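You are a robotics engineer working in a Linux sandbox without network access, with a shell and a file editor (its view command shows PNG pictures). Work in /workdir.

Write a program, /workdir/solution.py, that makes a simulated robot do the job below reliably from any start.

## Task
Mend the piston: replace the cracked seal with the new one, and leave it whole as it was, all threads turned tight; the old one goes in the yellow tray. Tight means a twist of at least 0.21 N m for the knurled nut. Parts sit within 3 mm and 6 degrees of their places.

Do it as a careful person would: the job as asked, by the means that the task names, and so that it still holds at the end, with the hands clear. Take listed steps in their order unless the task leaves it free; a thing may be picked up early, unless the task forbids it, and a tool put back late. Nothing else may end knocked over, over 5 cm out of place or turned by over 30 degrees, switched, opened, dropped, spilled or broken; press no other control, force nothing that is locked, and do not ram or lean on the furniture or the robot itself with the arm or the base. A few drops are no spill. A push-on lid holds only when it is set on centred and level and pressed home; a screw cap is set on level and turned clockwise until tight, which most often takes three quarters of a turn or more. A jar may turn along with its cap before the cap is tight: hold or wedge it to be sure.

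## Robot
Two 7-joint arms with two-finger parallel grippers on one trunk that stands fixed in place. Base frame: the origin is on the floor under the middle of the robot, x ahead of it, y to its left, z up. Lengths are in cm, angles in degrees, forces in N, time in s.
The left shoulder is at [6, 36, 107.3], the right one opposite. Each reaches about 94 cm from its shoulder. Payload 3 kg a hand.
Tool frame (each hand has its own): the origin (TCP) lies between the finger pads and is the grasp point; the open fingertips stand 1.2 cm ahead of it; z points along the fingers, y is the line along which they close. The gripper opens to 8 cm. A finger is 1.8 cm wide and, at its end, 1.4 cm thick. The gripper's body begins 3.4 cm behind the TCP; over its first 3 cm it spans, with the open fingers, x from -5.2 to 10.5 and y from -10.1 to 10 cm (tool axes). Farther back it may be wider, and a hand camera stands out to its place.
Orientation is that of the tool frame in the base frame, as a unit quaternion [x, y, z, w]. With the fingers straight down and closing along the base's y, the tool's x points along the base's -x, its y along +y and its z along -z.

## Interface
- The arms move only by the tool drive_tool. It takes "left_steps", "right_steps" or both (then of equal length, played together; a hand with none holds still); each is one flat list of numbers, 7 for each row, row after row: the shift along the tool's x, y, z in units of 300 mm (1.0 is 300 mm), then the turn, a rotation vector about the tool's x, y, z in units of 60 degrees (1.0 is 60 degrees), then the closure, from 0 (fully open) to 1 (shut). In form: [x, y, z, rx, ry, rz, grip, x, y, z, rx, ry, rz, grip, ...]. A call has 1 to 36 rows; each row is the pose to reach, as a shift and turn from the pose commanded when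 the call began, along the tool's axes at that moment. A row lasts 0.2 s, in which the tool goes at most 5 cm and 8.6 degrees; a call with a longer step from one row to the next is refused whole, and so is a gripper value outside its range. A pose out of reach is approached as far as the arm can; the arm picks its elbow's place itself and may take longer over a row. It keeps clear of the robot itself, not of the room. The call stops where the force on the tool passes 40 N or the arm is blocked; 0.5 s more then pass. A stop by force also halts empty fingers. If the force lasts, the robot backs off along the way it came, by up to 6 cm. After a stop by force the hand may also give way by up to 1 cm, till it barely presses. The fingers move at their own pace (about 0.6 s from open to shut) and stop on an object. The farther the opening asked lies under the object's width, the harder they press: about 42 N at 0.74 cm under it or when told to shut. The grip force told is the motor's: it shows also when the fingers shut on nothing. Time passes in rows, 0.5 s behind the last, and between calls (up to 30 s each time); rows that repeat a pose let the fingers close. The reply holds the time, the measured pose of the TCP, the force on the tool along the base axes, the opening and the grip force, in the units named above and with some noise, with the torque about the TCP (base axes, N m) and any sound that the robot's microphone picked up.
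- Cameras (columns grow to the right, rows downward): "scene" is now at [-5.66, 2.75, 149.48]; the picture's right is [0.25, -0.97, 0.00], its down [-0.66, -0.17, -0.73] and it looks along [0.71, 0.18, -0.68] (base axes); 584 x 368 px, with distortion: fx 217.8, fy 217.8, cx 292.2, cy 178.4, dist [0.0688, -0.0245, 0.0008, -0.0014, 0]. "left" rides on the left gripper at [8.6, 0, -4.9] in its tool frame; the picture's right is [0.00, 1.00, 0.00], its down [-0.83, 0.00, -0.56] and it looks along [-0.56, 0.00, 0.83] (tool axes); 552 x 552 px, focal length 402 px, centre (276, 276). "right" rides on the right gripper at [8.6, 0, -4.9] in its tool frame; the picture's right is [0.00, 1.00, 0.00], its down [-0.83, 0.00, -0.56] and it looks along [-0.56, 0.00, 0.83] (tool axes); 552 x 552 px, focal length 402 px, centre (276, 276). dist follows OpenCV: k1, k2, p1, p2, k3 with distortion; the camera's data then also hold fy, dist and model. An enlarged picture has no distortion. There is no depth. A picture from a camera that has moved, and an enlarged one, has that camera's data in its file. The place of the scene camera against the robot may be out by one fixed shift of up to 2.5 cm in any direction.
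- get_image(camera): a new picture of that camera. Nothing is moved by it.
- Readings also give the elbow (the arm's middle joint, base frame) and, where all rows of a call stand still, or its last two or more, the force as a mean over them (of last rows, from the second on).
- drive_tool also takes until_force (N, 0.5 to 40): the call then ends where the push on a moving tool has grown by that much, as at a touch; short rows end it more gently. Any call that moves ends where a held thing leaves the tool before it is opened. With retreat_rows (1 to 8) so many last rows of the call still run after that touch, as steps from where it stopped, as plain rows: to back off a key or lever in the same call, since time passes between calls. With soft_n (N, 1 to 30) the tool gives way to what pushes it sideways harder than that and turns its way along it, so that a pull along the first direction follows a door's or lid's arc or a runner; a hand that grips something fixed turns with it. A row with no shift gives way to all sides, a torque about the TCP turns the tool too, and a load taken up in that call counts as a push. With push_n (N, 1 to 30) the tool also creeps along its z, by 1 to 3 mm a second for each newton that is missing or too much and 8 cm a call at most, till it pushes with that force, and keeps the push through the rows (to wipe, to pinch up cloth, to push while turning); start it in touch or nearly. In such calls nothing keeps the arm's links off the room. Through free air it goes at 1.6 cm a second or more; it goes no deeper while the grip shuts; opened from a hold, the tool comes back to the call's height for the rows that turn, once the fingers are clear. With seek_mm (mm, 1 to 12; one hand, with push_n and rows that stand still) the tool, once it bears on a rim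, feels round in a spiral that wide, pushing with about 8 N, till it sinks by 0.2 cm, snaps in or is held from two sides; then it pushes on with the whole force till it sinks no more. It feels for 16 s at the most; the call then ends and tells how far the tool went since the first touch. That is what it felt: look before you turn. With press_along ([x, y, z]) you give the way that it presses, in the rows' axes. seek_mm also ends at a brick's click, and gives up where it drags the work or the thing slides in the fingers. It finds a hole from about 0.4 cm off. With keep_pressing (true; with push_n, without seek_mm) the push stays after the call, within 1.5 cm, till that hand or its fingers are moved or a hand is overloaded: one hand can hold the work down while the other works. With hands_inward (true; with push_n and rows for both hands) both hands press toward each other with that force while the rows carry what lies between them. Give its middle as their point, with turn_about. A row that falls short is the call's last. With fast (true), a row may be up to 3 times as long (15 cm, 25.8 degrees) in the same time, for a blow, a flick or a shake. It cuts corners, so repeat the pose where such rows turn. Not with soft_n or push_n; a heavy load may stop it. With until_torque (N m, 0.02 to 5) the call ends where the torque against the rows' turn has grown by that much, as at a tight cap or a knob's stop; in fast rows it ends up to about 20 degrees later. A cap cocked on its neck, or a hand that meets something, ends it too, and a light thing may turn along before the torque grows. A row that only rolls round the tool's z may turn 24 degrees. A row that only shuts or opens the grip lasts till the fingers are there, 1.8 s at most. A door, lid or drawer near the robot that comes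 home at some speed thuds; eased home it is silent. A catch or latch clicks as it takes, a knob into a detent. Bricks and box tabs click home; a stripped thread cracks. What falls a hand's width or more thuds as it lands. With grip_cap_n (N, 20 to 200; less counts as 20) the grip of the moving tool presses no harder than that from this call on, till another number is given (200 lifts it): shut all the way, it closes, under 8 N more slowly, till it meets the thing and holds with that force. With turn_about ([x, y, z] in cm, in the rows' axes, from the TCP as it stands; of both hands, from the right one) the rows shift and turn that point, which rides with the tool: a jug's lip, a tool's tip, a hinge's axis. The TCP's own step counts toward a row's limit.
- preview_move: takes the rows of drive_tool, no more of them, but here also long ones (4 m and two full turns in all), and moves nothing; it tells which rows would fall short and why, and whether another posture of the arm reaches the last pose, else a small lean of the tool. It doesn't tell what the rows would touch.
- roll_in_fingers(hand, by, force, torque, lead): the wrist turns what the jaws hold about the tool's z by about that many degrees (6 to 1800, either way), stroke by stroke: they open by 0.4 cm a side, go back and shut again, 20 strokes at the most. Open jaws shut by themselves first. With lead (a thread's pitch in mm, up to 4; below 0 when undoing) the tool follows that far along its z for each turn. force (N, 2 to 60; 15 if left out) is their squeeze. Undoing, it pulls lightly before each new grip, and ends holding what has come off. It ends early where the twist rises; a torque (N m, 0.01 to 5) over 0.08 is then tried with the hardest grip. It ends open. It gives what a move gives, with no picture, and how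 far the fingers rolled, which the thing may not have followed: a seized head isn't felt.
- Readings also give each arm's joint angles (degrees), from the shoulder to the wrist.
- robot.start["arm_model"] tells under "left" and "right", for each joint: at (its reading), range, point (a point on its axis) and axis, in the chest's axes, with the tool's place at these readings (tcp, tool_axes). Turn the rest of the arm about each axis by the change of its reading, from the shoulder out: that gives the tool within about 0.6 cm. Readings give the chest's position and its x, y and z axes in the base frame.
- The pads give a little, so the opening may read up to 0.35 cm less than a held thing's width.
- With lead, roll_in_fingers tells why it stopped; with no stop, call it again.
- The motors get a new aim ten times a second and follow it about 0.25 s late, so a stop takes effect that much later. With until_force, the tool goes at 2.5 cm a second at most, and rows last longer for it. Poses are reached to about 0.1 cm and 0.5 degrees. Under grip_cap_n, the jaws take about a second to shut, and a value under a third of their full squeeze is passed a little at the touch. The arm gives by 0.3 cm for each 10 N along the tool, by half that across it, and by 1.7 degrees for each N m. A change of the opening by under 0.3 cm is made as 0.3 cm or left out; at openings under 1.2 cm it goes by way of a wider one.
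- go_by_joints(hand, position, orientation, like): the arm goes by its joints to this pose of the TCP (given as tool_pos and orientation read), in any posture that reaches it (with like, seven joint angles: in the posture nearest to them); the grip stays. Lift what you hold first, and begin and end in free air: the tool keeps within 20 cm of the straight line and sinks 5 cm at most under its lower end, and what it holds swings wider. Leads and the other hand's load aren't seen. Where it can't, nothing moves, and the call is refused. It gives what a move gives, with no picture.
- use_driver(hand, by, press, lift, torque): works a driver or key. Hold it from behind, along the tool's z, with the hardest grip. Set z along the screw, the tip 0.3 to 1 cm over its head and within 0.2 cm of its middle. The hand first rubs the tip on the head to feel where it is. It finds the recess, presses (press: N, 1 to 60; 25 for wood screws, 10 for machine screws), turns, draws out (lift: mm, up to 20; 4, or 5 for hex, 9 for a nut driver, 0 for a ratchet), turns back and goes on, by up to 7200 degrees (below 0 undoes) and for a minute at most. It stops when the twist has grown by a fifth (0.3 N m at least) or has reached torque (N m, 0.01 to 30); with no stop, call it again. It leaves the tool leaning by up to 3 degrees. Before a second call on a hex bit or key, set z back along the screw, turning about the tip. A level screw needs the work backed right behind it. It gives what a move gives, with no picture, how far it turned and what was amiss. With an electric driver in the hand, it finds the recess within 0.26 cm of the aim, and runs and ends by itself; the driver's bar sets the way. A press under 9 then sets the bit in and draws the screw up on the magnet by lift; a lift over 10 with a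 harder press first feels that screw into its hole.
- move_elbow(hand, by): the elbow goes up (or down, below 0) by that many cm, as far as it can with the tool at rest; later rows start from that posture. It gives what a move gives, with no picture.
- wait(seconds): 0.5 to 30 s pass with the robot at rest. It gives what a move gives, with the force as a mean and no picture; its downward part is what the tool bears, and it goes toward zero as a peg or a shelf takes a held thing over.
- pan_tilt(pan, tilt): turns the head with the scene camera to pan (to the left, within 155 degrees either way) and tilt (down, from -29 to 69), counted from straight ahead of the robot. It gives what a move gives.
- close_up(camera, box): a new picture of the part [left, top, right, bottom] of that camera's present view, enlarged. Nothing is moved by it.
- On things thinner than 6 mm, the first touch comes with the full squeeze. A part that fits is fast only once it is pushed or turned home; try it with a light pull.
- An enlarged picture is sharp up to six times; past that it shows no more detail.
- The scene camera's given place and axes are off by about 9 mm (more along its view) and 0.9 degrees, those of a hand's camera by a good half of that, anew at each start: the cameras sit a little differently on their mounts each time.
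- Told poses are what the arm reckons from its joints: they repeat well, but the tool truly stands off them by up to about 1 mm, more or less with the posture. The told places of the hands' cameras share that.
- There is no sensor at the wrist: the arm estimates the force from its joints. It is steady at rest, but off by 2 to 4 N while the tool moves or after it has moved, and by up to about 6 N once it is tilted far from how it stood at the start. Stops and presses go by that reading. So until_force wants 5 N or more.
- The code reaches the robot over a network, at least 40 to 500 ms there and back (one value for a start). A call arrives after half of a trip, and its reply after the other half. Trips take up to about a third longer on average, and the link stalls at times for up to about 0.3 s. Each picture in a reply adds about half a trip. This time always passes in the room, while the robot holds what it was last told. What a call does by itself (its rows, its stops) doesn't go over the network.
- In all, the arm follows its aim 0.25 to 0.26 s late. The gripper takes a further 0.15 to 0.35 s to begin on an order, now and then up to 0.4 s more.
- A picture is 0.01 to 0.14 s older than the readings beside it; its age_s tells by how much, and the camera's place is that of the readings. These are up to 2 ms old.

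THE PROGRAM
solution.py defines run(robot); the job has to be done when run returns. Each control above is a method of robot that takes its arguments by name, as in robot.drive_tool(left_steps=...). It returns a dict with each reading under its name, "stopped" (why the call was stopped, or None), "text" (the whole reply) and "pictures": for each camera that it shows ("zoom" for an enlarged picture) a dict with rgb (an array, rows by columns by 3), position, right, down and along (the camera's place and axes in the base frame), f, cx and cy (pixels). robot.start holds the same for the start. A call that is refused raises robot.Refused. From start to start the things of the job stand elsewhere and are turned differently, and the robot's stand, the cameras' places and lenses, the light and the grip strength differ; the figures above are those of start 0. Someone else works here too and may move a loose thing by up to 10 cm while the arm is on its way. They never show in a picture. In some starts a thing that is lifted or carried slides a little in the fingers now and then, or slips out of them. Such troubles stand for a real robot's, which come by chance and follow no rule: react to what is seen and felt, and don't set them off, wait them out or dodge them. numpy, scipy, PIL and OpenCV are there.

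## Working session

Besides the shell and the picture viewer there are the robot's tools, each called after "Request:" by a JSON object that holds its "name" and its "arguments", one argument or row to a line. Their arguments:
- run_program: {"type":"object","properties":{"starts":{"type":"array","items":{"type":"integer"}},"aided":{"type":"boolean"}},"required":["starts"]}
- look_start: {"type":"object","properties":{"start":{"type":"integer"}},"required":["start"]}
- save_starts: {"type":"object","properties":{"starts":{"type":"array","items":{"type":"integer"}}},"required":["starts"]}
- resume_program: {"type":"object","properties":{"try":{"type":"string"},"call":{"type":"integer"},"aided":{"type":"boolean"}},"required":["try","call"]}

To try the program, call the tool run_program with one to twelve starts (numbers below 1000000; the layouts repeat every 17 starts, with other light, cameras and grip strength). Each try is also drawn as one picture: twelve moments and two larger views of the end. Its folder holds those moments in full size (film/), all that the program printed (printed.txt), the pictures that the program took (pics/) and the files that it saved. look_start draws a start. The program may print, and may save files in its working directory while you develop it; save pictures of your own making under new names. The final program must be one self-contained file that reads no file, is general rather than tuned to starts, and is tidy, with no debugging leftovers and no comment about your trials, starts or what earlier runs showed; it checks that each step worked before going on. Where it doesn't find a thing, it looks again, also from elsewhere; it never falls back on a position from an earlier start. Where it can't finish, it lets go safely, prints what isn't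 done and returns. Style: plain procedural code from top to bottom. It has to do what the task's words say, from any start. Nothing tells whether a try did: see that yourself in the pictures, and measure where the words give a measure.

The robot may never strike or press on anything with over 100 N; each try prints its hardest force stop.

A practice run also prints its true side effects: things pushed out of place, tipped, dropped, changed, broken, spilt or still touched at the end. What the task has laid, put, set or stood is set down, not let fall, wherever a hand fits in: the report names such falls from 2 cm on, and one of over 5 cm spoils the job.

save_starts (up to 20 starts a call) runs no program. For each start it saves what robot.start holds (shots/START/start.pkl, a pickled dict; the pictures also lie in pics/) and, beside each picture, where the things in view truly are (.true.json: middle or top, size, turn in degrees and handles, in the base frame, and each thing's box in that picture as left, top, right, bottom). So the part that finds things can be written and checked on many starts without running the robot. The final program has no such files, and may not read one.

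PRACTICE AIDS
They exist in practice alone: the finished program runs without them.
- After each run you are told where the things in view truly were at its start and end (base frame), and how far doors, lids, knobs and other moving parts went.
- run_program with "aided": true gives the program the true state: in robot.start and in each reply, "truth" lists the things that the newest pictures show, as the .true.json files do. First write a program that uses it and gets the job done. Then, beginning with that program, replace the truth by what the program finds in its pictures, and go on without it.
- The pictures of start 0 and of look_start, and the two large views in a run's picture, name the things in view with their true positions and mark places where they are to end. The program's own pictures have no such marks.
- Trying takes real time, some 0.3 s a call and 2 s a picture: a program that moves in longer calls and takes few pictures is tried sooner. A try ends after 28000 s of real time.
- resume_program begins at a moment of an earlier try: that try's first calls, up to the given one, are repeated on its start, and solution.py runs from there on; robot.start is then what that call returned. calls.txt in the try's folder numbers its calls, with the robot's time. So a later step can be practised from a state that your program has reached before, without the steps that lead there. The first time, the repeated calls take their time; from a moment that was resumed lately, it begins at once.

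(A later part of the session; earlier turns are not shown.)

Request:
{"name": "run_program", "arguments": {
  "starts": [1,2,3,4,5,6,7,8,9,11,13,14],
  "aided": true
}}

```text
start 1: the program ran to its end; ended at 552 s after 375 calls; force stops 0; side effects: none; picture: runs/013_start1/film.png
truly, at the start (base frame, cm): new seal middle [69.1, -13.8, 74.5], turned 26.0 degrees; brass crown disc middle [70.0, -26.5, 83.1], turned -90.0 degrees; knurled nut middle [70.0, -26.5, 84.4], turned -90.0 degrees; cracked seal middle [70.0, -26.5, 82.1], turned -90.0 degrees; tray top [76.0, -36.9, 74.4], turned -77.0 degrees; walnut tamper grip middle [64.0, -1.0, 75.8], turned -90.0 degrees; brass pommel middle [57.8, -3.0, 74.9], turned -90.0 degrees; blue levelling collar middle [71.8, -2.0, 74.5], turned -90.0 degrees
truly, at the end (base frame, cm): new seal middle [70.0, -26.5, 82.1], turned 33.0 degrees; brass crown disc middle [70.0, -26.4, 83.1], turned -89.0 degrees; knurled nut middle [70.0, -26.5, 84.4], turned -151.0 degrees; cracked seal middle [76.0, -37.4, 74.9], turned 79.0 degrees; tray top [76.0, -36.9, 74.4], turned -77.0 degrees; yellow tray middle [76.0, -36.9, 75.1], turned -77.0 degrees; brass pommel middle [57.8, -3.0, 74.9], turned -90.0 degrees; walnut tamper grip middle [64.0, -1.0, 75.8], turned -90.0 degrees; blue levelling collar middle [71.8, -2.0, 74.5], turned -90.0 degrees; leaflet middle [96.1, -32.2, 87.3], turned -86.0 degrees; tamping disc middle [80.5, -1.7, 77.7], turned -90.0 degrees
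Done: the piston has its new seal and is tight; the old seal is in the tray.

start 2: the program ran to its end; ended at 542 s after 311 calls; force stops 0; side effects: none; picture: runs/013_start2/film.png
truly, at the start (base frame, cm): new seal middle [66.5, 16.2, 74.5], turned -137.0 degrees; brass crown disc middle [75.3, 23.7, 83.1], turned -45.0 degrees; knurled nut middle [75.3, 23.7, 84.4], turned -45.0 degrees; cracked seal middle [75.3, 23.7, 82.1], turned -45.0 degrees; tray top [67.4, 35.0, 74.4], turned 124.0 degrees; walnut tamper grip middle [53.0, 37.5, 75.8], turned -45.0 degrees; brass pommel middle [50.1, 31.7, 74.9], turned -45.0 degrees; blue levelling collar middle [59.3, 42.3, 74.5], turned -45.0 degrees; red towel middle [37.5, 63.4, 76.2], its own corners [[34.0, 59.0, 74.3], [45.9, 56.8, 75.3], [45.7, 62.0, 74.3], [27.9, 70.1, 74.3]], 22% lying open; tamping disc middle [65.2, 48.6, 77.7], turned -45.0 degrees; yellow tray middle [67.4, 35.0, 75.1], turned 124.0 degrees
truly, at the end (base frame, cm): new seal middle [75.3, 23.7, 82.1], turned -137.0 degrees; brass crown disc middle [75.3, 23.7, 83.1], turned -45.0 degrees; knurled nut middle [75.3, 23.7, 84.4], turned -48.0 degrees; cracked seal middle [67.8, 34.9, 74.9], turned -45.0 degrees; tray top [67.4, 35.0, 74.4], turned 124.0 degrees; yellow tray middle [67.4, 35.0, 75.1], turned 124.0 degrees; walnut tamper grip middle [53.0, 37.5, 75.8], turned -45.0 degrees; brass pommel middle [50.1, 31.7, 74.9], turned -45.0 degrees; door middle [47.5, -54.6, 99.9], turned to 0.0 degrees (shut 0.0, open 100.0); blue levelling collar middle [59.3, 42.3, 74.5], turned -45.0 degrees; tamping disc middle [65.2, 48.6, 77.7], turned -45.0 degrees; leaflet middle [96.1, 40.2, 87.3], turned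 -39.0 degrees
truly, parts that move: door turns from 0 (shut) to 100 (open) degrees: 0 at the start, 0 to 0 on the way, 0 at the end
Done: the piston has its new seal and is tight; the old seal is in the tray.

start 3: the program ran to its end; ended at 466 s after 304 calls; force stops 0; side effects: none; picture: runs/013_start3/film.png
truly, at the start (base frame, cm): new seal middle [63.5, -15.9, 74.5], turned 161.0 degrees; brass crown disc middle [70.0, -21.5, 83.1], turned -90.0 degrees; knurled nut middle [70.0, -21.5, 84.4], turned -90.0 degrees; cracked seal middle [70.0, -21.5, 82.1], turned -90.0 degrees; tray top [61.7, -30.4, 74.4], turned -118.0 degrees; walnut tamper grip middle [64.0, 4.0, 75.8], turned -90.0 degrees; brass pommel middle [57.8, 2.0, 74.9], turned -90.0 degrees; blue levelling collar middle [71.8, 3.0, 74.5], turned -90.0 degrees; tamping disc middle [80.5, 3.3, 77.7], turned -90.0 degrees; red towel middle [71.3, 33.3, 76.2], its own corners [[65.7, 32.7, 74.3], [72.6, 22.7, 75.3], [76.1, 26.5, 74.3], [69.2, 44.8, 74.3]], 22% lying open; yellow tray middle [61.7, -30.4, 75.1], turned -118.0 degrees
truly, at the end (base frame, cm): new seal middle [63.5, -15.9, 74.5], turned 161.0 degrees; brass crown disc middle [69.4, -11.0, 74.5], turned -93.0 degrees; knurled nut middle [74.8, -12.3, 74.8], turned -80.0 degrees; cracked seal middle [61.9, -30.4, 74.9], turned -46.0 degrees; tray top [61.6, -30.3, 74.4], turned -118.0 degrees; yellow tray middle [61.6, -30.3, 75.1], turned -118.0 degrees
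Stopped: the old seal did not get into the tray. Not done: lay the old seal in the tray; fit the new seal; refit the crown disc; refit and tighten the nut.

start 4: the program ran to its end; ended at 480 s after 324 calls; force stops 0; side effects: none; picture: runs/013_start4/film.png
truly, at the start (base frame, cm): new seal middle [81.5, 16.9, 74.5], turned -119.0 degrees; brass crown disc middle [71.8, 27.2, 83.1], turned -45.0 degrees; knurled nut middle [71.8, 27.2, 84.4], turned -45.0 degrees; cracked seal middle [71.8, 27.2, 82.1], turned -45.0 degrees; tray top [66.3, 36.9, 74.4], turned 101.0 degrees; walnut tamper grip middle [49.5, 41.0, 75.8], turned -45.0 degrees; brass pommel middle [46.5, 35.2, 74.9], turned -45.0 degrees; blue levelling collar middle [55.7, 45.8, 74.5], turned -45.0 degrees; red towel middle [34.0, 66.9, 76.2], its own corners [[30.5, 62.5, 74.3], [42.3, 60.3, 75.3], [42.1, 65.5, 74.3], [24.3, 73.6, 74.3]], 22% lying open; tamping disc middle [61.7, 52.2, 77.7], turned -45.0 degrees; yellow tray middle [66.3, 36.9, 75.1], turned 101.0 degrees
truly, at the end (base frame, cm): new seal middle [71.7, 27.2, 82.1], turned -119.0 degrees; brass crown disc middle [71.8, 27.2, 83.1], turned -45.0 degrees; knurled nut middle [71.8, 27.2, 84.4], turned -81.0 degrees; cracked seal middle [66.6, 36.6, 74.9], turned -45.0 degrees; tray top [66.2, 36.8, 74.4], turned 101.0 degrees; door middle [44.0, -51.1, 99.9], turned to 0.0 degrees (shut 0.0, open 100.0); yellow tray middle [66.2, 36.8, 75.1], turned 101.0 degrees; walnut tamper grip middle [49.5, 41.0, 75.8], turned -45.0 degrees; brass pommel middle [46.5, 35.2, 74.9], turned -45.0 degrees; blue levelling collar middle [55.7, 45.8, 74.5], turned -45.0 degrees; tamping disc middle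 [61.7, 52.2, 77.7], turned -45.0 degrees; leaflet middle [90.8, 45.4, 87.3], turned -45.0 degrees
truly, parts that move: door turns from 0 (shut) to 100 (open) degrees: 0 at the start, 0 to 0 on the way, 0 at the end
Done: the piston has its new seal and is tight; the old seal is in the tray.

start 5: the program ran to its end; ended at 584 s after 337 calls; force stops 0; side effects: none; picture: runs/013_start5/film.png
truly, at the start (base frame, cm): new seal middle [62.7, -14.7, 74.5], turned 67.0 degrees; brass crown disc middle [70.0, -21.5, 83.1], turned -90.0 degrees; knurled nut middle [70.0, -21.5, 84.4], turned -90.0 degrees; cracked seal middle [70.0, -21.5, 82.1], turned -90.0 degrees; tray top [70.8, -32.2, 74.4], turned -87.0 degrees; brass pommel middle [57.8, 2.0, 74.9], turned -90.0 degrees; walnut tamper grip middle [64.0, 4.0, 75.8], turned -90.0 degrees; yellow tray middle [70.8, -32.2, 75.1], turned -87.0 degrees; blue levelling collar middle [71.8, 3.0, 74.5], turned -90.0 degrees
truly, at the end (base frame, cm): new seal middle [70.0, -21.5, 82.1], turned 65.0 degrees; brass crown disc middle [70.0, -21.6, 83.1], turned -90.0 degrees; knurled nut middle [70.0, -21.5, 84.4], turned -170.0 degrees; cracked seal middle [70.5, -32.2, 74.9], turned -90.0 degrees; tray top [71.0, -32.1, 74.4], turned -87.0 degrees; yellow tray middle [71.0, -32.1, 75.1], turned -87.0 degrees; leaflet middle [90.8, -22.6, 87.3], turned -86.0 degrees; brass pommel middle [57.8, 2.0, 74.9], turned -90.0 degrees; walnut tamper grip middle [64.0, 4.0, 75.8], turned -90.0 degrees; blue levelling collar middle [71.8, 3.0, 74.5], turned -90.0 degrees; tamping disc middle [80.5, 3.3, 77.7], turned -90.0 degrees
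Done: the piston has its new seal and is tight; the old seal is in the tray.

start 6: the program ran to its end; ended at 201 s after 140 calls; force stops 0; side effects: none; picture: runs/013_start6/film.png
truly, at the start (base frame, cm): new seal middle [67.4, 13.9, 74.5], turned -179.0 degrees; brass crown disc middle [75.3, 23.7, 83.1], turned -45.0 degrees; knurled nut middle [75.3, 23.7, 84.4], turned -45.0 degrees; cracked seal middle [75.3, 23.7, 82.1], turned -45.0 degrees; tray top [83.2, 8.7, 74.4], turned -42.0 degrees; walnut tamper grip middle [53.0, 37.5, 75.8], turned -45.0 degrees; blue levelling collar middle [59.3, 42.3, 74.5], turned -45.0 degrees; brass pommel middle [50.1, 31.7, 74.9], turned -45.0 degrees; tamping disc middle [65.2, 48.6, 77.7], turned -45.0 degrees; red towel middle [37.5, 63.4, 76.2], its own corners [[34.0, 59.0, 74.3], [45.9, 56.8, 75.3], [45.7, 61.9, 74.3], [27.9, 70.1, 74.3]], 22% lying open; door middle [47.5, -54.6, 99.9], turned to 0.0 degrees (shut 0.0, open 100.0)
truly, at the end (base frame, cm): new seal middle [67.4, 13.9, 74.5], turned -179.0 degrees; brass crown disc middle [63.8, 28.5, 74.5], turned -47.0 degrees; knurled nut middle [65.0, 22.3, 74.8], turned -90.0 degrees; cracked seal middle [75.4, 23.7, 82.1], turned -45.0 degrees; tray top [83.2, 8.7, 74.4], turned -42.0 degrees; walnut tamper grip middle [53.0, 37.5, 75.8], turned -45.0 degrees; brass pommel middle [50.1, 31.7, 74.9], turned -45.0 degrees; door middle [47.5, -54.6, 99.9], turned to 0.0 degrees (shut 0.0, open 100.0); blue levelling collar middle [59.3, 42.3, 74.5], turned -45.0 degrees; tamping disc middle [65.2, 48.6, 77.7], turned -45.0 degrees; leaflet middle [92.4, 33.4, 87.3], turned -31.0 degrees; yellow tray middle [83.2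, 8.7, 75.1], turned -42.0 degrees
truly, parts that move: door turns from 0 (shut) to 100 (open) degrees: 0 at the start, 0 to 0 on the way, 0 at the end
Stopped: the tray is out of reach. Not done: lay the old seal in the tray; fit the new seal; refit the crown disc; refit and tighten the nut.

start 7: the program ran to its end; ended at 524 s after 328 calls; force stops 0; side effects: none; picture: runs/013_start7/film.png
truly, at the start (base frame, cm): new seal middle [61.4, 27.1, 74.5], turned -4.0 degrees; brass crown disc middle [71.8, 27.2, 83.1], turned -45.0 degrees; knurled nut middle [71.8, 27.2, 84.4], turned -45.0 degrees; cracked seal middle [71.8, 27.2, 82.1], turned -45.0 degrees; tray top [81.5, 20.4, 74.4], turned -54.0 degrees; walnut tamper grip middle [49.5, 41.0, 75.8], turned -45.0 degrees; brass pommel middle [46.5, 35.2, 74.9], turned -45.0 degrees; blue levelling collar middle [55.7, 45.8, 74.5], turned -45.0 degrees; tamping disc middle [61.7, 52.2, 77.7], turned -45.0 degrees
truly, at the end (base frame, cm): new seal middle [71.8, 27.2, 82.1], turned -3.0 degrees; brass crown disc middle [71.8, 27.1, 83.1], turned -43.0 degrees; knurled nut middle [71.8, 27.2, 84.4], turned -48.0 degrees; cracked seal middle [81.9, 19.5, 74.9], turned -46.0 degrees; tray top [81.6, 20.5, 74.4], turned -54.0 degrees; door middle [44.0, -51.1, 99.9], turned to 0.0 degrees (shut 0.0, open 100.0); walnut tamper grip middle [49.5, 41.0, 75.8], turned -45.0 degrees; brass pommel middle [46.5, 35.2, 74.9], turned -45.0 degrees; blue levelling collar middle [55.7, 45.8, 74.5], turned -45.0 degrees; tamping disc middle [61.7, 52.2, 77.7], turned -45.0 degrees; yellow tray middle [81.6, 20.5, 75.1], turned -54.0 degrees; leaflet middle [91.5, 47.0, 87.3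], turned -36.0 degrees
truly, parts that move: door turns from 0 (shut) to 100 (open) degrees: 0 at the start, 0 to 0 on the way, 0 at the end
Done: the piston has its new seal and is tight; the old seal is in the tray.

start 8: the program ran to its end; ended at 724 s after 435 calls; force stops 0; side effects: none; picture: runs/013_start8/film.png
truly, at the start (base frame, cm): new seal middle [69.2, -11.6, 74.5], turned 179.0 degrees; brass crown disc middle [70.0, -21.5, 83.1], turned -90.0 degrees; knurled nut middle [70.0, -21.5, 84.4], turned -90.0 degrees; cracked seal middle [70.0, -21.5, 82.1], turned -90.0 degrees; tray top [76.7, -36.9, 74.4], turned -113.0 degrees; brass pommel middle [57.8, 2.0, 74.9], turned -90.0 degrees; walnut tamper grip middle [64.0, 4.0, 75.8], turned -90.0 degrees; blue levelling collar middle [71.8, 3.0, 74.5], turned -90.0 degrees; yellow tray middle [76.7, -36.9, 75.1], turned -113.0 degrees; tamping disc middle [80.5, 3.3, 77.7], turned -90.0 degrees
truly, at the end (base frame, cm): new seal middle [70.0, -21.6, 82.1], turned 180.0 degrees; brass crown disc middle [70.0, -21.4, 83.1], turned -93.0 degrees; knurled nut middle [70.0, -21.5, 84.4], turned -4.0 degrees; cracked seal middle [76.7, -37.7, 74.9], turned -69.0 degrees; tray top [76.7, -36.9, 74.4], turned -113.0 degrees; yellow tray middle [76.7, -36.9, 75.1], turned -113.0 degrees; brass pommel middle [57.8, 2.0, 74.9], turned -90.0 degrees; walnut tamper grip middle [64.0, 4.0, 75.8], turned -90.0 degrees; blue levelling collar middle [71.8, 3.0, 74.5], turned -90.0 degrees; tamping disc middle [80.5, 3.3, 77.7], turned -90.0 degrees
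Done: the piston has its new seal and is tight; the old seal is in the tray.

start 9: the program ran to its end; ended at 468 s after 313 calls; force stops 0; side effects: none; picture: runs/013_start9/film.png
truly, at the start (base frame, cm): new seal middle [64.9, 20.9, 74.5], turned 20.0 degrees; brass crown disc middle [71.8, 27.2, 83.1], turned -45.0 degrees; knurled nut middle [71.8, 27.2, 84.4], turned -45.0 degrees; cracked seal middle [71.8, 27.2, 82.1], turned -45.0 degrees; tray top [77.5, 11.1, 74.4], turned -69.0 degrees; walnut tamper grip middle [49.5, 41.0, 75.8], turned -45.0 degrees; brass pommel middle [46.5, 35.2, 74.9], turned -45.0 degrees; blue levelling collar middle [55.7, 45.8, 74.5], turned -45.0 degrees; tamping disc middle [61.7, 52.2, 77.7], turned -45.0 degrees; yellow tray middle [77.5, 11.1, 75.1], turned -69.0 degrees; red towel middle [34.0, 66.9, 76.2], its own corners [[30.5, 62.5, 74.3], [42.3, 60.3, 75.3], [42.1, 65.5, 74.3], [24.3, 73.6, 74.3]], 22% lying open
truly, at the end (base frame, cm): new seal middle [71.8, 27.2, 82.1], turned 20.0 degrees; brass crown disc middle [71.8, 27.2, 83.1], turned -48.0 degrees; knurled nut middle [71.8, 27.2, 84.4], turned -148.0 degrees; cracked seal middle [78.0, 10.6, 74.9], turned -55.0 degrees; tray top [77.6, 11.2, 74.4], turned -69.0 degrees; door middle [44.0, -51.1, 99.9], turned to 0.0 degrees (shut 0.0, open 100.0); walnut tamper grip middle [49.5, 41.0, 75.8], turned -45.0 degrees; brass pommel middle [46.5, 35.2, 74.9], turned -45.0 degrees; blue levelling collar middle [55.7, 45.8, 74.5], turned -45.0 degrees; tamping disc middle [61.7, 52.2, 77.7], turned -45.0 degrees; leaflet middle [90.7, 36.9, 87.3], turned -53.0 degrees; yellow tray middle [77.6, 11.2, 75.1], turned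 -69.0 degrees
truly, parts that move: door turns from 0 (shut) to 100 (open) degrees: 0 at the start, 0 to 0 on the way, 0 at the end
Done: the piston has its new seal and is tight; the old seal is in the tray.

start 11: the program ran to its end; ended at 746 s after 456 calls; force stops 0; side effects: none; picture: runs/013_start11/film.png
truly, at the start (base frame, cm): new seal middle [68.7, -5.0, 74.5], turned -156.0 degrees; brass crown disc middle [70.0, -21.5, 83.1], turned -90.0 degrees; knurled nut middle [70.0, -21.5, 84.4], turned -90.0 degrees; cracked seal middle [70.0, -21.5, 82.1], turned -90.0 degrees; tray top [60.7, -33.4, 74.4], turned -84.0 degrees; brass pommel middle [57.8, 2.0, 74.9], turned -90.0 degrees; walnut tamper grip middle [64.0, 4.0, 75.8], turned -90.0 degrees; blue levelling collar middle [71.8, 3.0, 74.5], turned -90.0 degrees; tamping disc middle [80.5, 3.3, 77.7], turned -90.0 degrees; yellow tray middle [60.7, -33.4, 75.1], turned -84.0 degrees; red towel middle [71.3, 33.3, 76.2], its own corners [[65.7, 32.7, 74.3], [72.6, 22.7, 75.3], [76.1, 26.5, 74.3], [69.2, 44.8, 74.3]], 22% lying open
truly, at the end (base frame, cm): new seal middle [70.0, -21.5, 82.1], turned -157.0 degrees; brass crown disc middle [70.0, -21.6, 83.1], turned -90.0 degrees; knurled nut middle [70.0, -21.5, 84.4], turned 150.0 degrees; cracked seal middle [61.2, -34.0, 74.9], turned -125.0 degrees; tray top [61.2, -33.5, 74.4], turned -84.0 degrees; yellow tray middle [61.2, -33.5, 75.1], turned -84.0 degrees; leaflet middle [90.4, -25.9, 87.3], turned -108.0 degrees; brass pommel middle [57.8, 2.0, 74.9], turned -90.0 degrees; walnut tamper grip middle [64.0, 4.0, 75.8], turned -90.0 degrees; blue levelling collar middle [71.8, 3.0, 74.5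], turned -90.0 degrees; tamping disc middle [80.5, 3.3, 77.7], turned -90.0 degrees
Done: the piston has its new seal and is tight; the old seal is in the tray.

start 13: the program ran to its end; ended at 485 s after 308 calls; force stops 0; side effects: none; picture: runs/013_start13/film.png
truly, at the start (base frame, cm): new seal middle [77.1, 33.1, 74.5], turned 149.0 degrees; brass crown disc middle [75.3, 23.7, 83.1], turned -45.0 degrees; knurled nut middle [75.3, 23.7, 84.4], turned -45.0 degrees; cracked seal middle [75.3, 23.7, 82.1], turned -45.0 degrees; tray top [78.1, 9.1, 74.4], turned -44.0 degrees; walnut tamper grip middle [53.0, 37.5, 75.8], turned -45.0 degrees; blue levelling collar middle [59.3, 42.3, 74.5], turned -45.0 degrees; brass pommel middle [50.1, 31.7, 74.9], turned -45.0 degrees; tamping disc middle [65.2, 48.6, 77.7], turned -45.0 degrees; red towel middle [37.5, 63.4, 76.2], its own corners [[34.0, 59.0, 74.3], [45.9, 56.8, 75.3], [45.7, 61.9, 74.3], [27.9, 70.1, 74.3]], 22% lying open; yellow tray middle [78.1, 9.1, 75.1], turned -44.0 degrees
truly, at the end (base frame, cm): new seal middle [75.3, 23.6, 82.1], turned 149.0 degrees; brass crown disc middle [75.2, 23.7, 83.1], turned -45.0 degrees; knurled nut middle [75.3, 23.7, 84.4], turned -78.0 degrees; cracked seal middle [78.8, 8.5, 74.9], turned -55.0 degrees; tray top [78.1, 9.1, 74.4], turned -44.0 degrees; walnut tamper grip middle [53.0, 37.5, 75.8], turned -45.0 degrees; brass pommel middle [50.1, 31.7, 74.9], turned -45.0 degrees; door middle [47.5, -54.6, 99.9], turned to 0.0 degrees (shut 0.0, open 100.0); blue levelling collar middle [59.3, 42.3, 74.5], turned -45.0 degrees; yellow tray middle [78.1, 9.1, 75.1], turned -44.0 degrees; tamping disc middle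 [65.2, 48.6, 77.7], turned -45.0 degrees; leaflet middle [93.7, 37.1, 87.3], turned -45.0 degrees
truly, parts that move: door turns from 0 (shut) to 100 (open) degrees: 0 at the start, 0 to 0 on the way, 0 at the end
Done: the piston has its new seal and is tight; the old seal is in the tray.

start 14: the program ran to its end; ended at 234 s after 158 calls; force stops 0; side effects: none; picture: runs/013_start14/film.png
truly, at the start (base frame, cm): new seal middle [66.2, 22.6, 74.5], turned 161.0 degrees; brass crown disc middle [75.3, 23.7, 83.1], turned -45.0 degrees; knurled nut middle [75.3, 23.7, 84.4], turned -45.0 degrees; cracked seal middle [75.3, 23.7, 82.1], turned -45.0 degrees; tray top [84.1, 14.2, 74.4], turned 31.0 degrees; walnut tamper grip middle [53.0, 37.5, 75.8], turned -45.0 degrees; brass pommel middle [50.1, 31.7, 74.9], turned -45.0 degrees; blue levelling collar middle [59.3, 42.3, 74.5], turned -45.0 degrees; tamping disc middle [65.2, 48.6, 77.7], turned -45.0 degrees
truly, at the end (base frame, cm): new seal middle [66.2, 22.6, 74.5], turned 161.0 degrees; brass crown disc middle [72.3, 33.8, 74.5], turned -43.0 degrees; knurled nut middle [69.7, 14.8, 74.8], turned -35.0 degrees; cracked seal middle [74.7, 9.1, 74.5], turned 28.0 degrees; tray top [84.1, 14.2, 74.4], turned 31.0 degrees; door middle [47.5, -54.6, 99.9], turned to 0.0 degrees (shut 0.0, open 100.0); yellow tray middle [84.1, 14.2, 75.1], turned 31.0 degrees; brass pommel middle [50.1, 31.7, 74.9], turned -45.0 degrees; walnut tamper grip middle [53.0, 37.5, 75.8], turned -45.0 degrees; blue levelling collar middle [59.3, 42.3, 74.5], turned -45.0 degrees
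truly, parts that move: door turns from 0 (shut) to 100 (open) degrees: 0 at the start, 0 to 0 on the way, 0 at the end
Stopped: the tray is out of reach. Not done: lay the old seal in the tray; fit the new seal; refit the crown disc; refit and tighten the nut.
```

```bash
cd /workdir; L(){ grep -v '    @' runs/013_start$1/out.txt | cut -c1-200 | awk '/== lay/{f=1} f' | head -$2; }; echo S3; L 3 34; echo S6; L 6 6; echo S14; L 14 14
```

```text
S3
 211.8 == lay the old seal in the tray
 211.8 tray [ 61.97 -30.8   74.42] 150 0.808 
 214.1   fit 14 old seal [ 69.98 -21.56  81.65] off [ 0.   -0.01 -0.47] lean 0.249 q 0.57 
 214.1 tray plan [ 61.97 -30.8   74.42] 150 room 1.981 (13, 0)
 229.5 drawn off old seal [ 70.   -21.55  88.21] 3.52 0.1 {'cra': ([70.0, -21.5, 82.1], -96.0, 0)}
 232.3 NOT HELD old seal 3.52 0.0
 249.4 squared 16.1 [12.1, 25.3, 0.7, 100.9, -0.4, 54.0, 0.6] [ 0.01 -0.06 -0.01]
 249.4 survey [ 69.97 -21.55  81.62] 1840 290 
 249.4 tray [ 62.22 -31.05  74.42] 150 0.799 
 252.1   fit 15 old seal [ 69.98 -21.52  81.66] off [ 0.    0.03 -0.47] lean 0.268 q 0.548 
 252.1 tray plan [ 62.22 -31.05  74.42] 150 room 1.971 (12, 0)
 265.0 drawn off old seal [ 69.96 -21.5   88.18] 3.39 4.4 {'cra': ([70.0, -21.5, 87.8], -96.0, 0)}
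 265.0 tray plan [ 62.22 -31.05  74.42] 150 room 1.971 (12, 0)
 267.0 tray seen [ 61.97 -30.55  74.42] 150 0.617 {'cra': ([62.2, -31.1, 87.8], -96.0, 0)}
 276.1 set down old seal [ 62.01 -30.55  75.63] -0.143 
 279.3 in tray [ 61.97 -30.3   74.42] 0.393 [ 62.22 -30.3   74.42] 0.562 -4.625 {'cra': ([62.0, -30.5, 74.9], -96.0, 0), 'tra': ([61.6, -30.3, 74.4], -118.0, None)}
 295.3 squared 17.4 [12.3, 25.2, 0.4, 101.0, 0.0, 53.9, 0.0] [ 0.01 -0.02  0.02]
 295.3 survey [ 69.97 -21.55  81.62] 2040 252 
 295.3 tray [ 61.97 -30.8   74.42] 150 0.689 
 298.0   fit 16 old seal [ 68.57 -22.08  82.22] off [-1.4  -0.53  0.1 ] lean 0.782 q 0.136 
 301.6   fit 17 old seal [ 68.82 -20.95  82.01] off [-1.15  0.6  -0.12] lean 1.91 q 0.153 
 301.6 find old seal [ 62.47 -30.8   74.02] 0.506 
 301.6 pick old seal [ 62.47 -30.8   74.02] room 0.262 (-7, 0)
 308.3   fit 18 old seal [ 62.   -30.56  74.65] off [-0.48  0.24  0.62] lean 0.247 q 0.576 
 314.7   fit 19 old seal [ 61.97 -30.56  74.43] off [-0.02  0.01 -0.22] lean 0.224 q 0.604 
 322.6 gripped old seal [ 61.96 -30.52  75.81] 3.41 4.4 
 324.8 tray plan [ 61.97 -30.8   74.42] 150 room 1.981 (13, 0)
 329.9 tray seen [ 61.97 -30.55  74.42] 150 0.62 {'cra': ([62.0, -30.8, 87.3], -76.0, 1)}
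 339.1 set down old seal [ 62.   -30.57  75.63] -0.143 
 342.6 in tray [ 62.22 -30.55  74.42] 0.396 [ 62.22 -30.55  74.42] 0.607 -4.75 {'cra': ([62.0, -30.7, 74.9], -76.0, 0), 'tra': ([61.7, -30.5, 74.4], -118.0, None)}
 358.7 squared 18.0 [12.1, 25.2, 0.6, 101.1, -0.2, 53.6, 0.4] [ 0.05 -0.07 -0.  ]
 358.7 survey [ 69.97 -21.55  81.62] 2009 267 
 358.7 tray [ 62.22 -31.05  74.42] 150 0.687 
 361.6   fit 20 old seal [ 68.62 -22.    82.13] off [-1.35 -0.45  0.01] lean 1.801 q 0.154 
S6
 195.6 == lay the old seal in the tray
 195.6 tray [82.8   7.71 74.29] 138 0.719 
 197.9   fit 14 old seal [75.32 23.77 81.56] off [ 0.02  0.06 -0.43] lean 0.281 q 0.569 
 197.9 tray plan [82.8   7.71 74.29] 138 room -inf None
 201.3 END 
S14
 193.5 == lay the old seal in the tray
 193.5 tray [83.82 15.62 74.44] 24 0.834 
 195.6   fit 14 old seal [75.35 23.64 81.67] off [ 0.03  0.03 -0.47] lean 0.372 q 0.543 
 195.6 tray plan [83.82 15.62 74.44] 24 room -0.137 (5, 17)
 208.9 drawn off old seal [75.27 23.67 88.26] 3.43 4.5 {'cra': ([75.2, 23.7, 87.8], -45.0, 0)}
 208.9 tray plan [83.82 15.62 74.44] 24 room -0.137 (5, 17)
 210.6 tray seen [85.32 13.87 74.44] 120 0.821 {'cra': ([83.9, 15.5, 87.8], -46.0, 17)}
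 210.6 tray plan [85.32 13.87 74.44] 120 room -inf None
 210.6 spot [74.66  9.13 74.04] 5.45 2.099 78.685
 217.7 free True
 226.5 set down old seal [74.72  9.15 75.25] -0.14 
 229.9   fit 15 old seal [74.67  9.07 74.26] off [ 0.01 -0.06  0.22] lean 0.263 q 0.56 {'cra': ([74.7, 9.1, 74.5], 28.0, 0)}
 233.8 END 
```

```bash
cd /workdir && grep -h -v -e 'force on the tool changed' -e 'torque grew' runs/013_start*/out.txt | grep '    @' | sed -e 's/.*w [0-9.]* [0-9.]* //' -e 's/{.*//' -e 's/[0-9]\+/N/g' | sort | uniq -c | sort -rn | head -20; grep -H 'NOT HELD\|squared\|sought' runs/013_start*/out.txt | cut -c10-180
```

```text
      7 ['stopped in row N (right hand): the held thing left the tool'] 
      6 ['stopped in row N (left hand): the held thing left the tool'] 
start1/out.txt:  53.6 squared 16.8 [8.3, 23.7, 0.1, 103.6, 0.2, 52.7, -0.3] [-0.02  0.02 -0.06]
start1/out.txt: 247.0 squared 36.1 [11.3, 23.7, -3.1, 103.5, 1.5, 52.8, -1.0] [-0.   -0.01 -0.02]
start1/out.txt: 270.1 squared 26.2 [8.3, 23.7, 0.1, 103.4, -0.1, 53.0, 0.0] [-0.02 -0.04 -0.04]
start11/out.txt:  61.1 squared 15.8 [12.6, 25.4, 0.3, 100.7, -0.2, 53.9, 0.0] [-0.03  0.01 -0.03]
start11/out.txt: 197.9 NOT HELD nut 1.83 0.1
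start11/out.txt: 224.2 squared 12.8 [10.6, 25.3, 2.5, 101.0, -1.3, 53.6, 1.0] [-0.03 -0.   -0.03]
start11/out.txt: 314.0 squared 34.2 [8.8, 25.5, 4.6, 100.5, -2.5, 54.1, 1.8] [ 0.02  0.07 -0.03]
start11/out.txt: 374.6 squared 35.7 [16.7, 25.4, -4.4, 100.6, 2.2, 54.1, -1.2] [ 0.02 -0.02  0.05]
start11/out.txt: 434.6 squared 23.8 [14.4, 25.4, -1.8, 100.7, 1.0, 53.8, -0.5] [ 0.06  0.04 -0.04]
start13/out.txt:  10.3 squared 9.8 [9.4, 31.4, 0.6, 90.2, -0.5, 58.5, 0.1] [-0.    0.03 -0.  ]
start13/out.txt:  61.6 squared -9.0 [11.0, 33.7, -1.2, 87.2, 0.8, 59.1, -0.2] [-0.01  0.01  0.02]
start3/out.txt:   9.5 squared 8.1 [11.9, 23.1, 0.7, 101.9, -0.2, 55.1, 0.2] [-0.02 -0.04  0.04]
start3/out.txt:  57.1 squared 13.7 [12.2, 25.3, 0.6, 100.8, -0.3, 54.1, 0.6] [ 0.03 -0.03 -0.01]
start3/out.txt: 232.3 NOT HELD old seal 3.52 0.0
start3/out.txt: 249.4 squared 16.1 [12.1, 25.3, 0.7, 100.9, -0.4, 54.0, 0.6] [ 0.01 -0.06 -0.01]
start3/out.txt: 295.3 squared 17.4 [12.3, 25.2, 0.4, 101.0, 0.0, 53.9, 0.0] [ 0.01 -0.02  0.02]
start3/out.txt: 358.7 squared 18.0 [12.1, 25.2, 0.6, 101.1, -0.2, 53.6, 0.4] [ 0.05 -0.07 -0.  ]
start3/out.txt: 421.6 squared 22.9 [14.2, 25.2, -1.6, 101.0, 0.7, 53.8, 0.0] [-0.02  0.03  0.02]
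start5/out.txt:  10.3 squared 9.7 [10.9, 23.9, 1.9, 101.9, -0.8, 54.3, 0.7] [0.02 0.03 0.02]
start5/out.txt:  65.5 squared 12.5 [12.4, 25.2, 0.5, 101.0, -0.3, 53.8, 0.5] [-0.01  0.04 -0.05]
start6/out.txt:   8.3 squared 8.5 [9.3, 33.0, 0.4, 86.9, -0.1, 60.3, 0.0] [ 0.01 -0.11  0.03]
start6/out.txt:  51.8 squared -9.7 [10.5, 33.9, -0.6, 87.1, 0.6, 59.0, 0.0] [ 0.07 -0.    0.04]
start7/out.txt:  62.1 squared -9.4 [7.7, 26.4, 0.0, 99.1, 0.1, 54.2, -0.7] [0.06 0.01 0.02]
start8/out.txt:  10.0 squared 9.9 [12.6, 23.3, 0.5, 103.2, 0.1, 53.4, -0.2] [-0.03 -0.07 -0.02]
start8/out.txt:  62.2 squared 13.8 [12.3, 25.2, 0.5, 101.2, -0.2, 53.7, -0.3] [ 0.    0.   -0.05]
start8/out.txt: 288.7 squared 31.7 [14.5, 25.2, -1.8, 101.0, 1.1, 53.8, -1.0] [ 0.05  0.   -0.02]
start8/out.txt: 361.1 squared 16.8 [12.5, 25.2, 0.5, 101.1, -0.3, 53.8, 0.0] [0.01 0.03 0.01]
start8/out.txt: 425.3 squared 19.3 [12.4, 25.2, 0.5, 101.1, -0.2, 53.8, -0.2] [ 0.03  0.   -0.03]
start9/out.txt:  10.5 squared 8.3 [6.5, 24.0, 1.5, 100.6, -0.6, 55.2, 0.4] [ 0.   -0.   -0.04]
start9/out.txt:  56.4 squared -12.9 [7.8, 26.5, -0.1, 99.0, 0.3, 54.6, -0.2] [-0.03 -0.03 -0.01]
```

```bash
cd /workdir && L(){ grep -v 'force on the tool changed' runs/013_start$1/out.txt | cut -c1-190 | awk -v a=$2 -v b=$3 '$1>=a && $1<=b'; }; echo S1; L 1 200 300; echo S8; L 8 215 470 | grep -v 'tray plan\|squared'
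```

```text
S1
 200.8 set down crown disc [ 60.16 -22.73  75.49] 0.081 
 204.2   fit 13 crown disc [ 59.99 -22.67  74.29] off [-0.12  0.1   0.28] lean 0.167 q 0.73 {'bra': ([60.1, -22.7, 74.5], -89.0, 0)}
 204.2 == lay the old seal in the tray
 204.2 tray [ 75.68 -37.24  74.41] 12 0.743 
 206.4   fit 14 old seal [ 69.94 -26.48  81.68] off [ 0.01  0.01 -0.43] lean 0.22 q 0.559 
 206.4 tray plan [ 75.68 -37.24  74.41] 12 room 2.435 (80, 0)
 222.7     @ [ 69.88 -26.51  86.3 ] F [-1.5, 0.0, 1.6] Tz 0.02 w 3.43 4.0 ['stopped in row 9 (right hand): the held thing left the tool'] {'cra': ([69.9, -26.5, 85.8], -90.0, 0)}
 224.4 drawn off old seal [ 69.93 -26.5   88.17] 3.43 4.5 {'cra': ([69.9, -26.5, 87.6], -90.0, 0)}
 224.4 tray plan [ 75.68 -37.24  74.41] 12 room 2.435 (80, 0)
 226.4 tray seen [ 75.93 -36.74  74.41] 12 0.536 {'cra': ([75.6, -37.2, 87.7], -90.0, 0)}
 226.4 tray plan [ 75.93 -36.74  74.41] 12 room 2.441 (81, 0)
 227.9 tray seen [ 76.18 -36.74  74.41] 12 0.559 {'cra': ([76.0, -36.7, 87.7], -90.0, 0)}
 227.9 tray plan [ 76.18 -36.74  74.41] 12 room 2.372 (81, 0)
 229.4 tray seen [ 75.93 -36.74  74.41] 12 0.576 {'cra': ([76.1, -36.7, 87.7], -89.0, 1)}
 247.0 squared 36.1 [11.3, 23.7, -3.1, 103.5, 1.5, 52.8, -1.0] [-0.   -0.01 -0.02]
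 247.0 survey [ 69.93 -26.49  81.61] 1506 244 {'cra': ([69.9, -26.5, 95.1], -170.0, 0)}
 247.0 tray [ 75.93 -37.99  74.41] 12 0.754 
 247.0 tray plan [ 75.93 -37.99  74.41] 12 room 2.009 (70, 9)
 253.4 tray seen [ 75.93 -36.99  74.41] 12 0.48 {'cra': ([76.0, -37.9, 87.7], -100.0, 9)}
 270.1 squared 26.2 [8.3, 23.7, 0.1, 103.4, -0.1, 53.0, 0.0] [-0.02 -0.04 -0.04]
 270.1 survey [ 69.93 -26.49  81.61] 1566 314 {'cra': ([69.9, -26.5, 95.0], -170.0, 0)}
 270.1 tray [ 75.93 -37.99  74.41] 12 0.754 
 270.1 tray plan [ 75.93 -37.99  74.41] 12 room 1.965 (-110, 0)
 277.3 tray seen [ 75.93 -37.49  74.41] 12 0.855 {'cra': ([75.9, -38.0, 87.6], 79.0, 0)}
 286.4 set down old seal [ 75.99 -37.51  75.62] -0.139 
 289.6 in tray [ 75.68 -37.74  74.41] 0.758 [ 75.93 -37.74  74.41] 0.583 -4.698 {'cra': ([76.0, -37.4, 74.9], 79.0, 0)}
 289.6 == fit the new seal
 289.6 find new seal [ 69.18 -13.74  74.01] 0.79 
 289.6 pick new seal [ 69.18 -13.74  74.01] room 1.991 (-69, 0)
 296.4   fit 15 new seal [ 69.08 -13.79  74.25] off [-0.1  -0.06  0.24] lean 0.312 q 0.568 
S8
 220.0 drawn off crown disc [ 69.81 -21.45  88.19] 3.89 38.3 {'bra': ([69.9, -21.5, 87.3], -93.0, 0)}
 220.0 spot [ 62.3  -31.41  73.97] 6.35 2.014 1.527
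 222.1 free True
 231.2 set down crown disc [ 62.29 -31.4   75.4 ] 0.026 
 234.8   fit 13 crown disc [ 62.23 -31.35  74.28] off [-0.07  0.06  0.3 ] lean 0.255 q 0.695 
 234.8 == lay the old seal in the tray
 234.8 tray [ 76.08 -36.68  74.37] 156 0.747 
 237.7   fit 14 old seal [ 69.82 -21.42  81.62] off [-0.01  0.02 -0.45] lean 0.096 q 0.562 
 251.6     @ [ 69.85 -21.44  86.17] F [-0.1, 0.2, -2.0] Tz -0.21 w 3.46 4.5 ['stopped in row 9 (right hand): the held thing left the tool'] {'cra': ([69.9, -21.4, 85.7], -90.0, 0)}
 253.5 drawn off old seal [ 69.83 -21.43  88.15] 3.44 4.2 {'cra': ([69.9, -21.4, 87.6], -89.0, 0)}
 255.9 tray seen [ 76.58 -36.68  74.37] 156 0.629 {'cra': ([76.1, -36.7, 87.7], -89.0, 0)}
 265.6 set down old seal [ 76.6  -36.7   75.55] -0.174 
 269.1 in tray [ 76.58 -36.68  74.37] 0.422 [ 76.58 -36.43  74.37] 0.619 -4.522 {'cra': ([76.7, -36.7, 74.9], -89.0, 0)}
 288.7 survey [ 69.83 -21.43  81.57] 2074 290 
 288.7 tray [ 75.83 -36.43  74.37] 156 0.622 
 291.7   fit 15 old seal [ 68.55 -22.01  82.27] off [-1.28 -0.58  0.19] lean 2.085 q 0.203 
 295.6   fit 16 old seal [ 68.74 -20.98  81.99] off [-1.09  0.46 -0.08] lean 1.719 q 0.217 
 295.6 find old seal [ 77.08 -36.68  73.97] 0.436 
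 295.6 pick old seal [ 77.08 -36.68  73.97] room 0.054 (6, 0)
 302.9   fit 17 old seal [ 76.51 -36.63  74.6 ] off [-0.57  0.05  0.63] lean 0.218 q 0.582 
 309.7   fit 18 old seal [ 76.49 -36.65  74.41] off [-0.02 -0.01 -0.19] lean 0.376 q 0.601 
 318.8 gripped old seal [ 76.5  -36.63  75.79] 3.62 3.1 {'cra': ([76.6, -36.6, 74.9], -89.0, 0)}
 327.2 tray seen [ 76.83 -36.68  74.37] 156 0.642 {'cra': ([75.9, -36.4, 87.2], -66.0, 1)}
 329.1 tray seen [ 76.83 -36.68  74.37] 156 0.613 {'cra': ([76.9, -36.7, 87.2], -66.0, 0)}
 338.6 set down old seal [ 76.88 -36.66  75.54] -0.184 
 342.2 in tray [ 77.08 -36.93  74.37] 0.394 [ 77.08 -36.43  74.37] 0.56 -4.293 {'cra': ([77.1, -36.8, 74.9], -66.0, 0), 'tra': ([76.8, -37.0, 74.4], -113.0, None)}
 361.1 survey [ 69.83 -21.43  81.57] 1915 274 
 361.1 tray [ 76.08 -36.93  74.37] 156 0.623 
 364.0   fit 19 old seal [ 68.7  -22.02  82.16] off [-1.13 -0.59  0.09] lean 3.205 q 0.2 
 367.9   fit 20 old seal [ 68.93 -22.28  81.58] off [-0.9  -0.84 -0.49] lean 0.216 q 0.148 
 367.9 find old seal [ 77.33 -37.18  73.97] 0.462 
 367.9 pick old seal [ 77.33 -37.18  73.97] room 0.282 (16, 0)
 374.4   fit 21 old seal [ 76.99 -36.71  74.52] off [-0.34  0.48  0.55] lean 2.845 q 0.469 
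 381.3   fit 22 old seal [ 76.97 -36.73  74.39] off [-0.02 -0.02 -0.14] lean 0.278 q 0.599 
 389.3 gripped old seal [ 76.99 -36.73  75.8 ] 3.62 3.4 {'cra': ([77.1, -36.7, 74.9], -66.0, 0)}
 393.2 tray seen [ 77.08 -36.93  74.37] 156 0.631 {'cra': ([76.2, -36.9, 87.2], -57.0, 0)}
 402.7 set down old seal [ 77.1  -36.91  75.58] -0.144 
 406.4 in tray [ 76.83 -36.68  74.37] 0.393 [ 77.08 -36.43  74.37] 0.543 -4.42 {'cra': ([77.1, -36.8, 74.9], -57.0, 0), 'tra': ([76.8, -36.9, 74.4], -113.0, None)}
 425.3 survey [ 69.83 -21.43  81.57] 1975 291 
 425.3 tray [ 76.08 -36.93  74.37] 156 0.621 
 428.3   fit 23 old seal [ 68.57 -22.02  82.25] off [-1.26 -0.58  0.18] lean 1.104 q 0.203 
 432.3   fit 24 old seal [ 68.66 -20.93  82.12] off [-1.17  0.51  0.05] lean 1.64 q 0.213 
 432.3 find old seal [ 77.33 -36.93  73.97] 0.462 
 432.3 pick old seal [ 77.33 -36.93  73.97] room 0.308 (-84, 0)
 439.2   fit 25 old seal [ 76.95 -36.78  74.61] off [-0.38  0.16  0.64] lean 0.377 q 0.621 
 446.0   fit 26 old seal [ 76.99 -36.74  74.39] off [ 0.04  0.04 -0.23] lean 0.188 q 0.626 
 454.2 gripped old seal [ 76.93 -36.76  75.7 ] 3.58 2.9 {'cra': ([77.0, -36.9, 74.9], -58.0, 0), 'tra': ([76.7, -36.9, 74.4], -113.0, None)}
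 458.1 tray seen [ 76.58 -37.68  74.37] 156 0.847 {'cra': ([76.1, -37.1, 87.4], -68.0, 0)}
 467.6 set down old seal [ 76.67 -37.63  75.54] -0.184 {'cra': ([76.7, -37.7, 74.9], -69.0, 0)}
```

```bash
cd /workdir && L(){ grep -v 'force on the tool changed' runs/013_start$1/out.txt | cut -c1-190 | awk -v a=$2 -v b=$3 '$1>=a && $1<=b'; }; echo S11; L 11 180 275 | grep -v squared; grep -h 'tray seen\|in tray' runs/013_start*/out.txt | cut -c1-90
```

```text
S11
 183.8     @ [ 59.98 -18.41  77.91] F [-0.3, -0.1, 0.3] Tz 0.23 w 1.83 0.0 ['stopped in row 21 (right hand): the held thing left the tool'] {'knu': ([60.0, -18.4, 74.8], 178.0, 0)}
 186.8 set down nut [ 60.02 -18.42  76.91] 1.247 
 188.9 spot [ 64.35 -12.65  74.11] 5.978 1.988 -70.885
 197.9 NOT HELD nut 1.83 0.1
 201.0   fit 11 nut [ 70.64 -20.51  83.34] off [ 0.58  0.95 -0.87] lean 1.672 q 0.201 
 205.0   fit 12 nut [ 70.32 -20.35  83.  ] off [ 0.25  1.11 -1.21] lean 2.711 q 0.265 
 205.0 == take off the crown disc
 206.6   fit 13 crown disc [ 70.03 -21.44  82.77] off [-0.04  0.02 -0.44] lean 0.287 q 0.692 
 224.2 survey [ 70.06 -21.46  81.71] 2131 467 
 224.2 spot [ 64.35 -12.65  74.11] 5.75 2.159 -90.885
 242.1 drawn off crown disc [ 70.05 -21.51  88.3 ] 4.06 29.5 {'bra': ([70.0, -21.5, 87.2], -90.0, 0)}
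 242.1 spot [ 64.35 -12.65  74.11] 5.75 2.159 -90.885
 244.0 free True
 253.2 set down crown disc [ 64.43 -12.56  75.55] 0.037 
 257.0   fit 14 crown disc [ 64.43 -12.55  74.41] off [0.08 0.1  0.3 ] lean 0.222 q 0.636 
 257.0 == lay the old seal in the tray
 257.0 tray [ 61.56 -33.21  74.51] 6 0.796 
 262.6   fit 15 old seal [ 70.11 -21.45  81.76] off [ 0.04  0.01 -0.45] lean 0.149 q 0.562 
 262.6 tray plan [ 61.56 -33.21  74.51] 6 room 1.986 (50, 0)
 226.4 tray seen [ 75.93 -36.74  74.41] 12 0.536 {'cra': ([75.6, -37.2, 87.7], -90.0, 0)}
 227.9 tray seen [ 76.18 -36.74  74.41] 12 0.559 {'cra': ([76.0, -36.7, 87.7], -90.0, 0)}
 229.4 tray seen [ 75.93 -36.74  74.41] 12 0.576 {'cra': ([76.1, -36.7, 87.7], -89.0, 1)}
 253.4 tray seen [ 75.93 -36.99  74.41] 12 0.48 {'cra': ([76.0, -37.9, 87.7], -100.0, 9)}
 277.3 tray seen [ 75.93 -37.49  74.41] 12 0.855 {'cra': ([75.9, -38.0, 87.6], 79.0, 0)}
 289.6 in tray [ 75.68 -37.74  74.41] 0.758 [ 75.93 -37.74  74.41] 0.583 -4.698 {'cra': ([
 281.5 tray seen [ 60.81 -33.21  74.51] 6 0.625 {'cra': ([61.4, -33.2, 87.9], -89.0, 0)}
 294.6 in tray [ 61.06 -33.21  74.51] 0.398 [ 61.06 -32.96  74.51] 0.58 -4.501 {'cra': ([6
 342.4 tray seen [ 61.31 -33.21  74.51] 6 0.63 {'cra': ([61.7, -33.2, 87.3], -89.0, 0)}
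 355.4 in tray [ 61.31 -33.21  74.51] 0.407 [ 61.31 -33.21  74.51] 0.539 -4.75 
 402.8 tray seen [ 61.31 -33.21  74.51] 6 0.631 {'cra': ([61.7, -33.2, 87.4], -87.0, 0)}
 415.7 in tray [ 61.31 -33.21  74.51] 0.427 [ 61.56 -32.96  74.51] 0.627 -4.528 {'cra': ([
 472.2 tray seen [ 61.06 -33.96  74.51] 6 0.847 {'cra': ([61.7, -33.2, 87.1], -115.0, 0)}
 474.4 tray seen [ 61.06 -33.96  74.51] 6 0.86 {'cra': ([61.0, -34.0, 87.2], -126.0, 0)}
 487.5 in tray [ 61.31 -33.96  74.51] 0.77 [ 61.31 -34.21  74.51] 0.647 -4.501 {'cra': ([6
 232.8 tray seen [78.56  8.67 74.43] 42 0.828 {'cra': ([78.7, 8.9, 87.8], -55.0, 9)}
 245.4 in tray [78.56  8.67 74.43] 0.728 [78.81  8.42 74.43] 0.651 -4.397 {'cra': ([78.8, 
 210.6 tray seen [85.32 13.87 74.44] 120 0.821 {'cra': ([83.9, 15.5, 87.8], -46.0, 17)}
 258.9 tray seen [67.76 34.93 74.45] 36 0.758 {'cra': ([68.3, 35.2, 87.6], -45.0, 0)}
 273.1 in tray [67.76 34.93 74.45] 0.662 [68.01 34.68 74.45] 0.574 -4.401 {'cra': ([67.8, 
 267.0 tray seen [ 61.97 -30.55  74.42] 150 0.617 {'cra': ([62.2, -31.1, 87.8], -96.0, 0)}
 279.3 in tray [ 61.97 -30.3   74.42] 0.393 [ 62.22 -30.3   74.42] 0.562 -4.625 {'cra': ([
 329.9 tray seen [ 61.97 -30.55  74.42] 150 0.62 {'cra': ([62.0, -30.8, 87.3], -76.0, 1)}
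 342.6 in tray [ 62.22 -30.55  74.42] 0.396 [ 62.22 -30.55  74.42] 0.607 -4.75 {'cra': ([6
 392.1 tray seen [ 61.97 -30.55  74.42] 150 0.63 {'cra': ([62.3, -31.0, 87.3], -56.0, 0)}
 404.7 in tray [ 60.97 -31.8   74.42] 0.403 [ 62.22 -30.3   74.42] 0.578 -2.826 {'cra': ([
 450.3 tray seen [ 61.97 -30.55  74.42] 150 0.624 {'cra': ([62.0, -30.8, 87.3], -46.0, 1)}
 462.9 in tray [ 61.72 -30.3   74.42] 0.402 [ 61.97 -30.3   74.42] 0.537 -4.625 {'cra': ([
 216.3 tray seen [66.74 36.66 74.37] 12 0.757 {'cra': ([66.7, 36.7, 87.8], -45.0, 0)}
 228.3 in tray [66.49 36.41 74.37] 0.672 [66.74 36.41 74.37] 0.655 -4.698 {'cra': ([66.6, 
 262.6 tray seen [ 70.44 -32.22  74.47] 0 0.706 {'cra': ([70.4, -32.2, 87.8], -90.0, 0)}
 276.2 in tray [ 70.94 -31.97  74.47] 0.578 [ 70.44 -31.97  74.47] 0.553 -4.698 {'cra': ([
 242.0 tray seen [81.48 19.64 74.4 ] 36 0.837 {'cra': ([82.0, 20.7, 87.7], -45.0, 9)}
 243.6 tray seen [81.73 19.64 74.4 ] 36 0.852 {'cra': ([81.6, 19.7, 87.8], -45.0, 9)}
 256.6 in tray [81.73 19.64 74.4 ] 0.759 [81.98 19.39 74.4 ] 0.673 -4.401 {'cra': ([81.9, 
 255.9 tray seen [ 76.58 -36.68  74.37] 156 0.629 {'cra': ([76.1, -36.7, 87.7], -89.0, 0)}
 269.1 in tray [ 76.58 -36.68  74.37] 0.422 [ 76.58 -36.43  74.37] 0.619 -4.522 {'cra': ([
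 327.2 tray seen [ 76.83 -36.68  74.37] 156 0.642 {'cra': ([75.9, -36.4, 87.2], -66.0, 1)}
 329.1 tray seen [ 76.83 -36.68  74.37] 156 0.613 {'cra': ([76.9, -36.7, 87.2], -66.0, 0)}
 342.2 in tray [ 77.08 -36.93  74.37] 0.394 [ 77.08 -36.43  74.37] 0.56 -4.293 {'cra': ([7
 393.2 tray seen [ 77.08 -36.93  74.37] 156 0.631 {'cra': ([76.2, -36.9, 87.2], -57.0, 0)}
 406.4 in tray [ 76.83 -36.68  74.37] 0.393 [ 77.08 -36.43  74.37] 0.543 -4.42 {'cra': ([7
 458.1 tray seen [ 76.58 -37.68  74.37] 156 0.847 {'cra': ([76.1, -37.1, 87.4], -68.0, 0)}
 471.5 in tray [ 76.58 -37.68  74.37] 0.758 [ 76.58 -37.93  74.37] 0.627 -4.522 
 220.7 tray seen [77.99 10.63 74.4 ] 24 0.846 {'cra': ([77.8, 10.9, 87.7], -55.0, 1)}
 233.0 in tray [77.99 10.63 74.4 ] 0.75 [78.24 10.38 74.4 ] 0.605 -4.42 {'cra': ([78.0, 10
```

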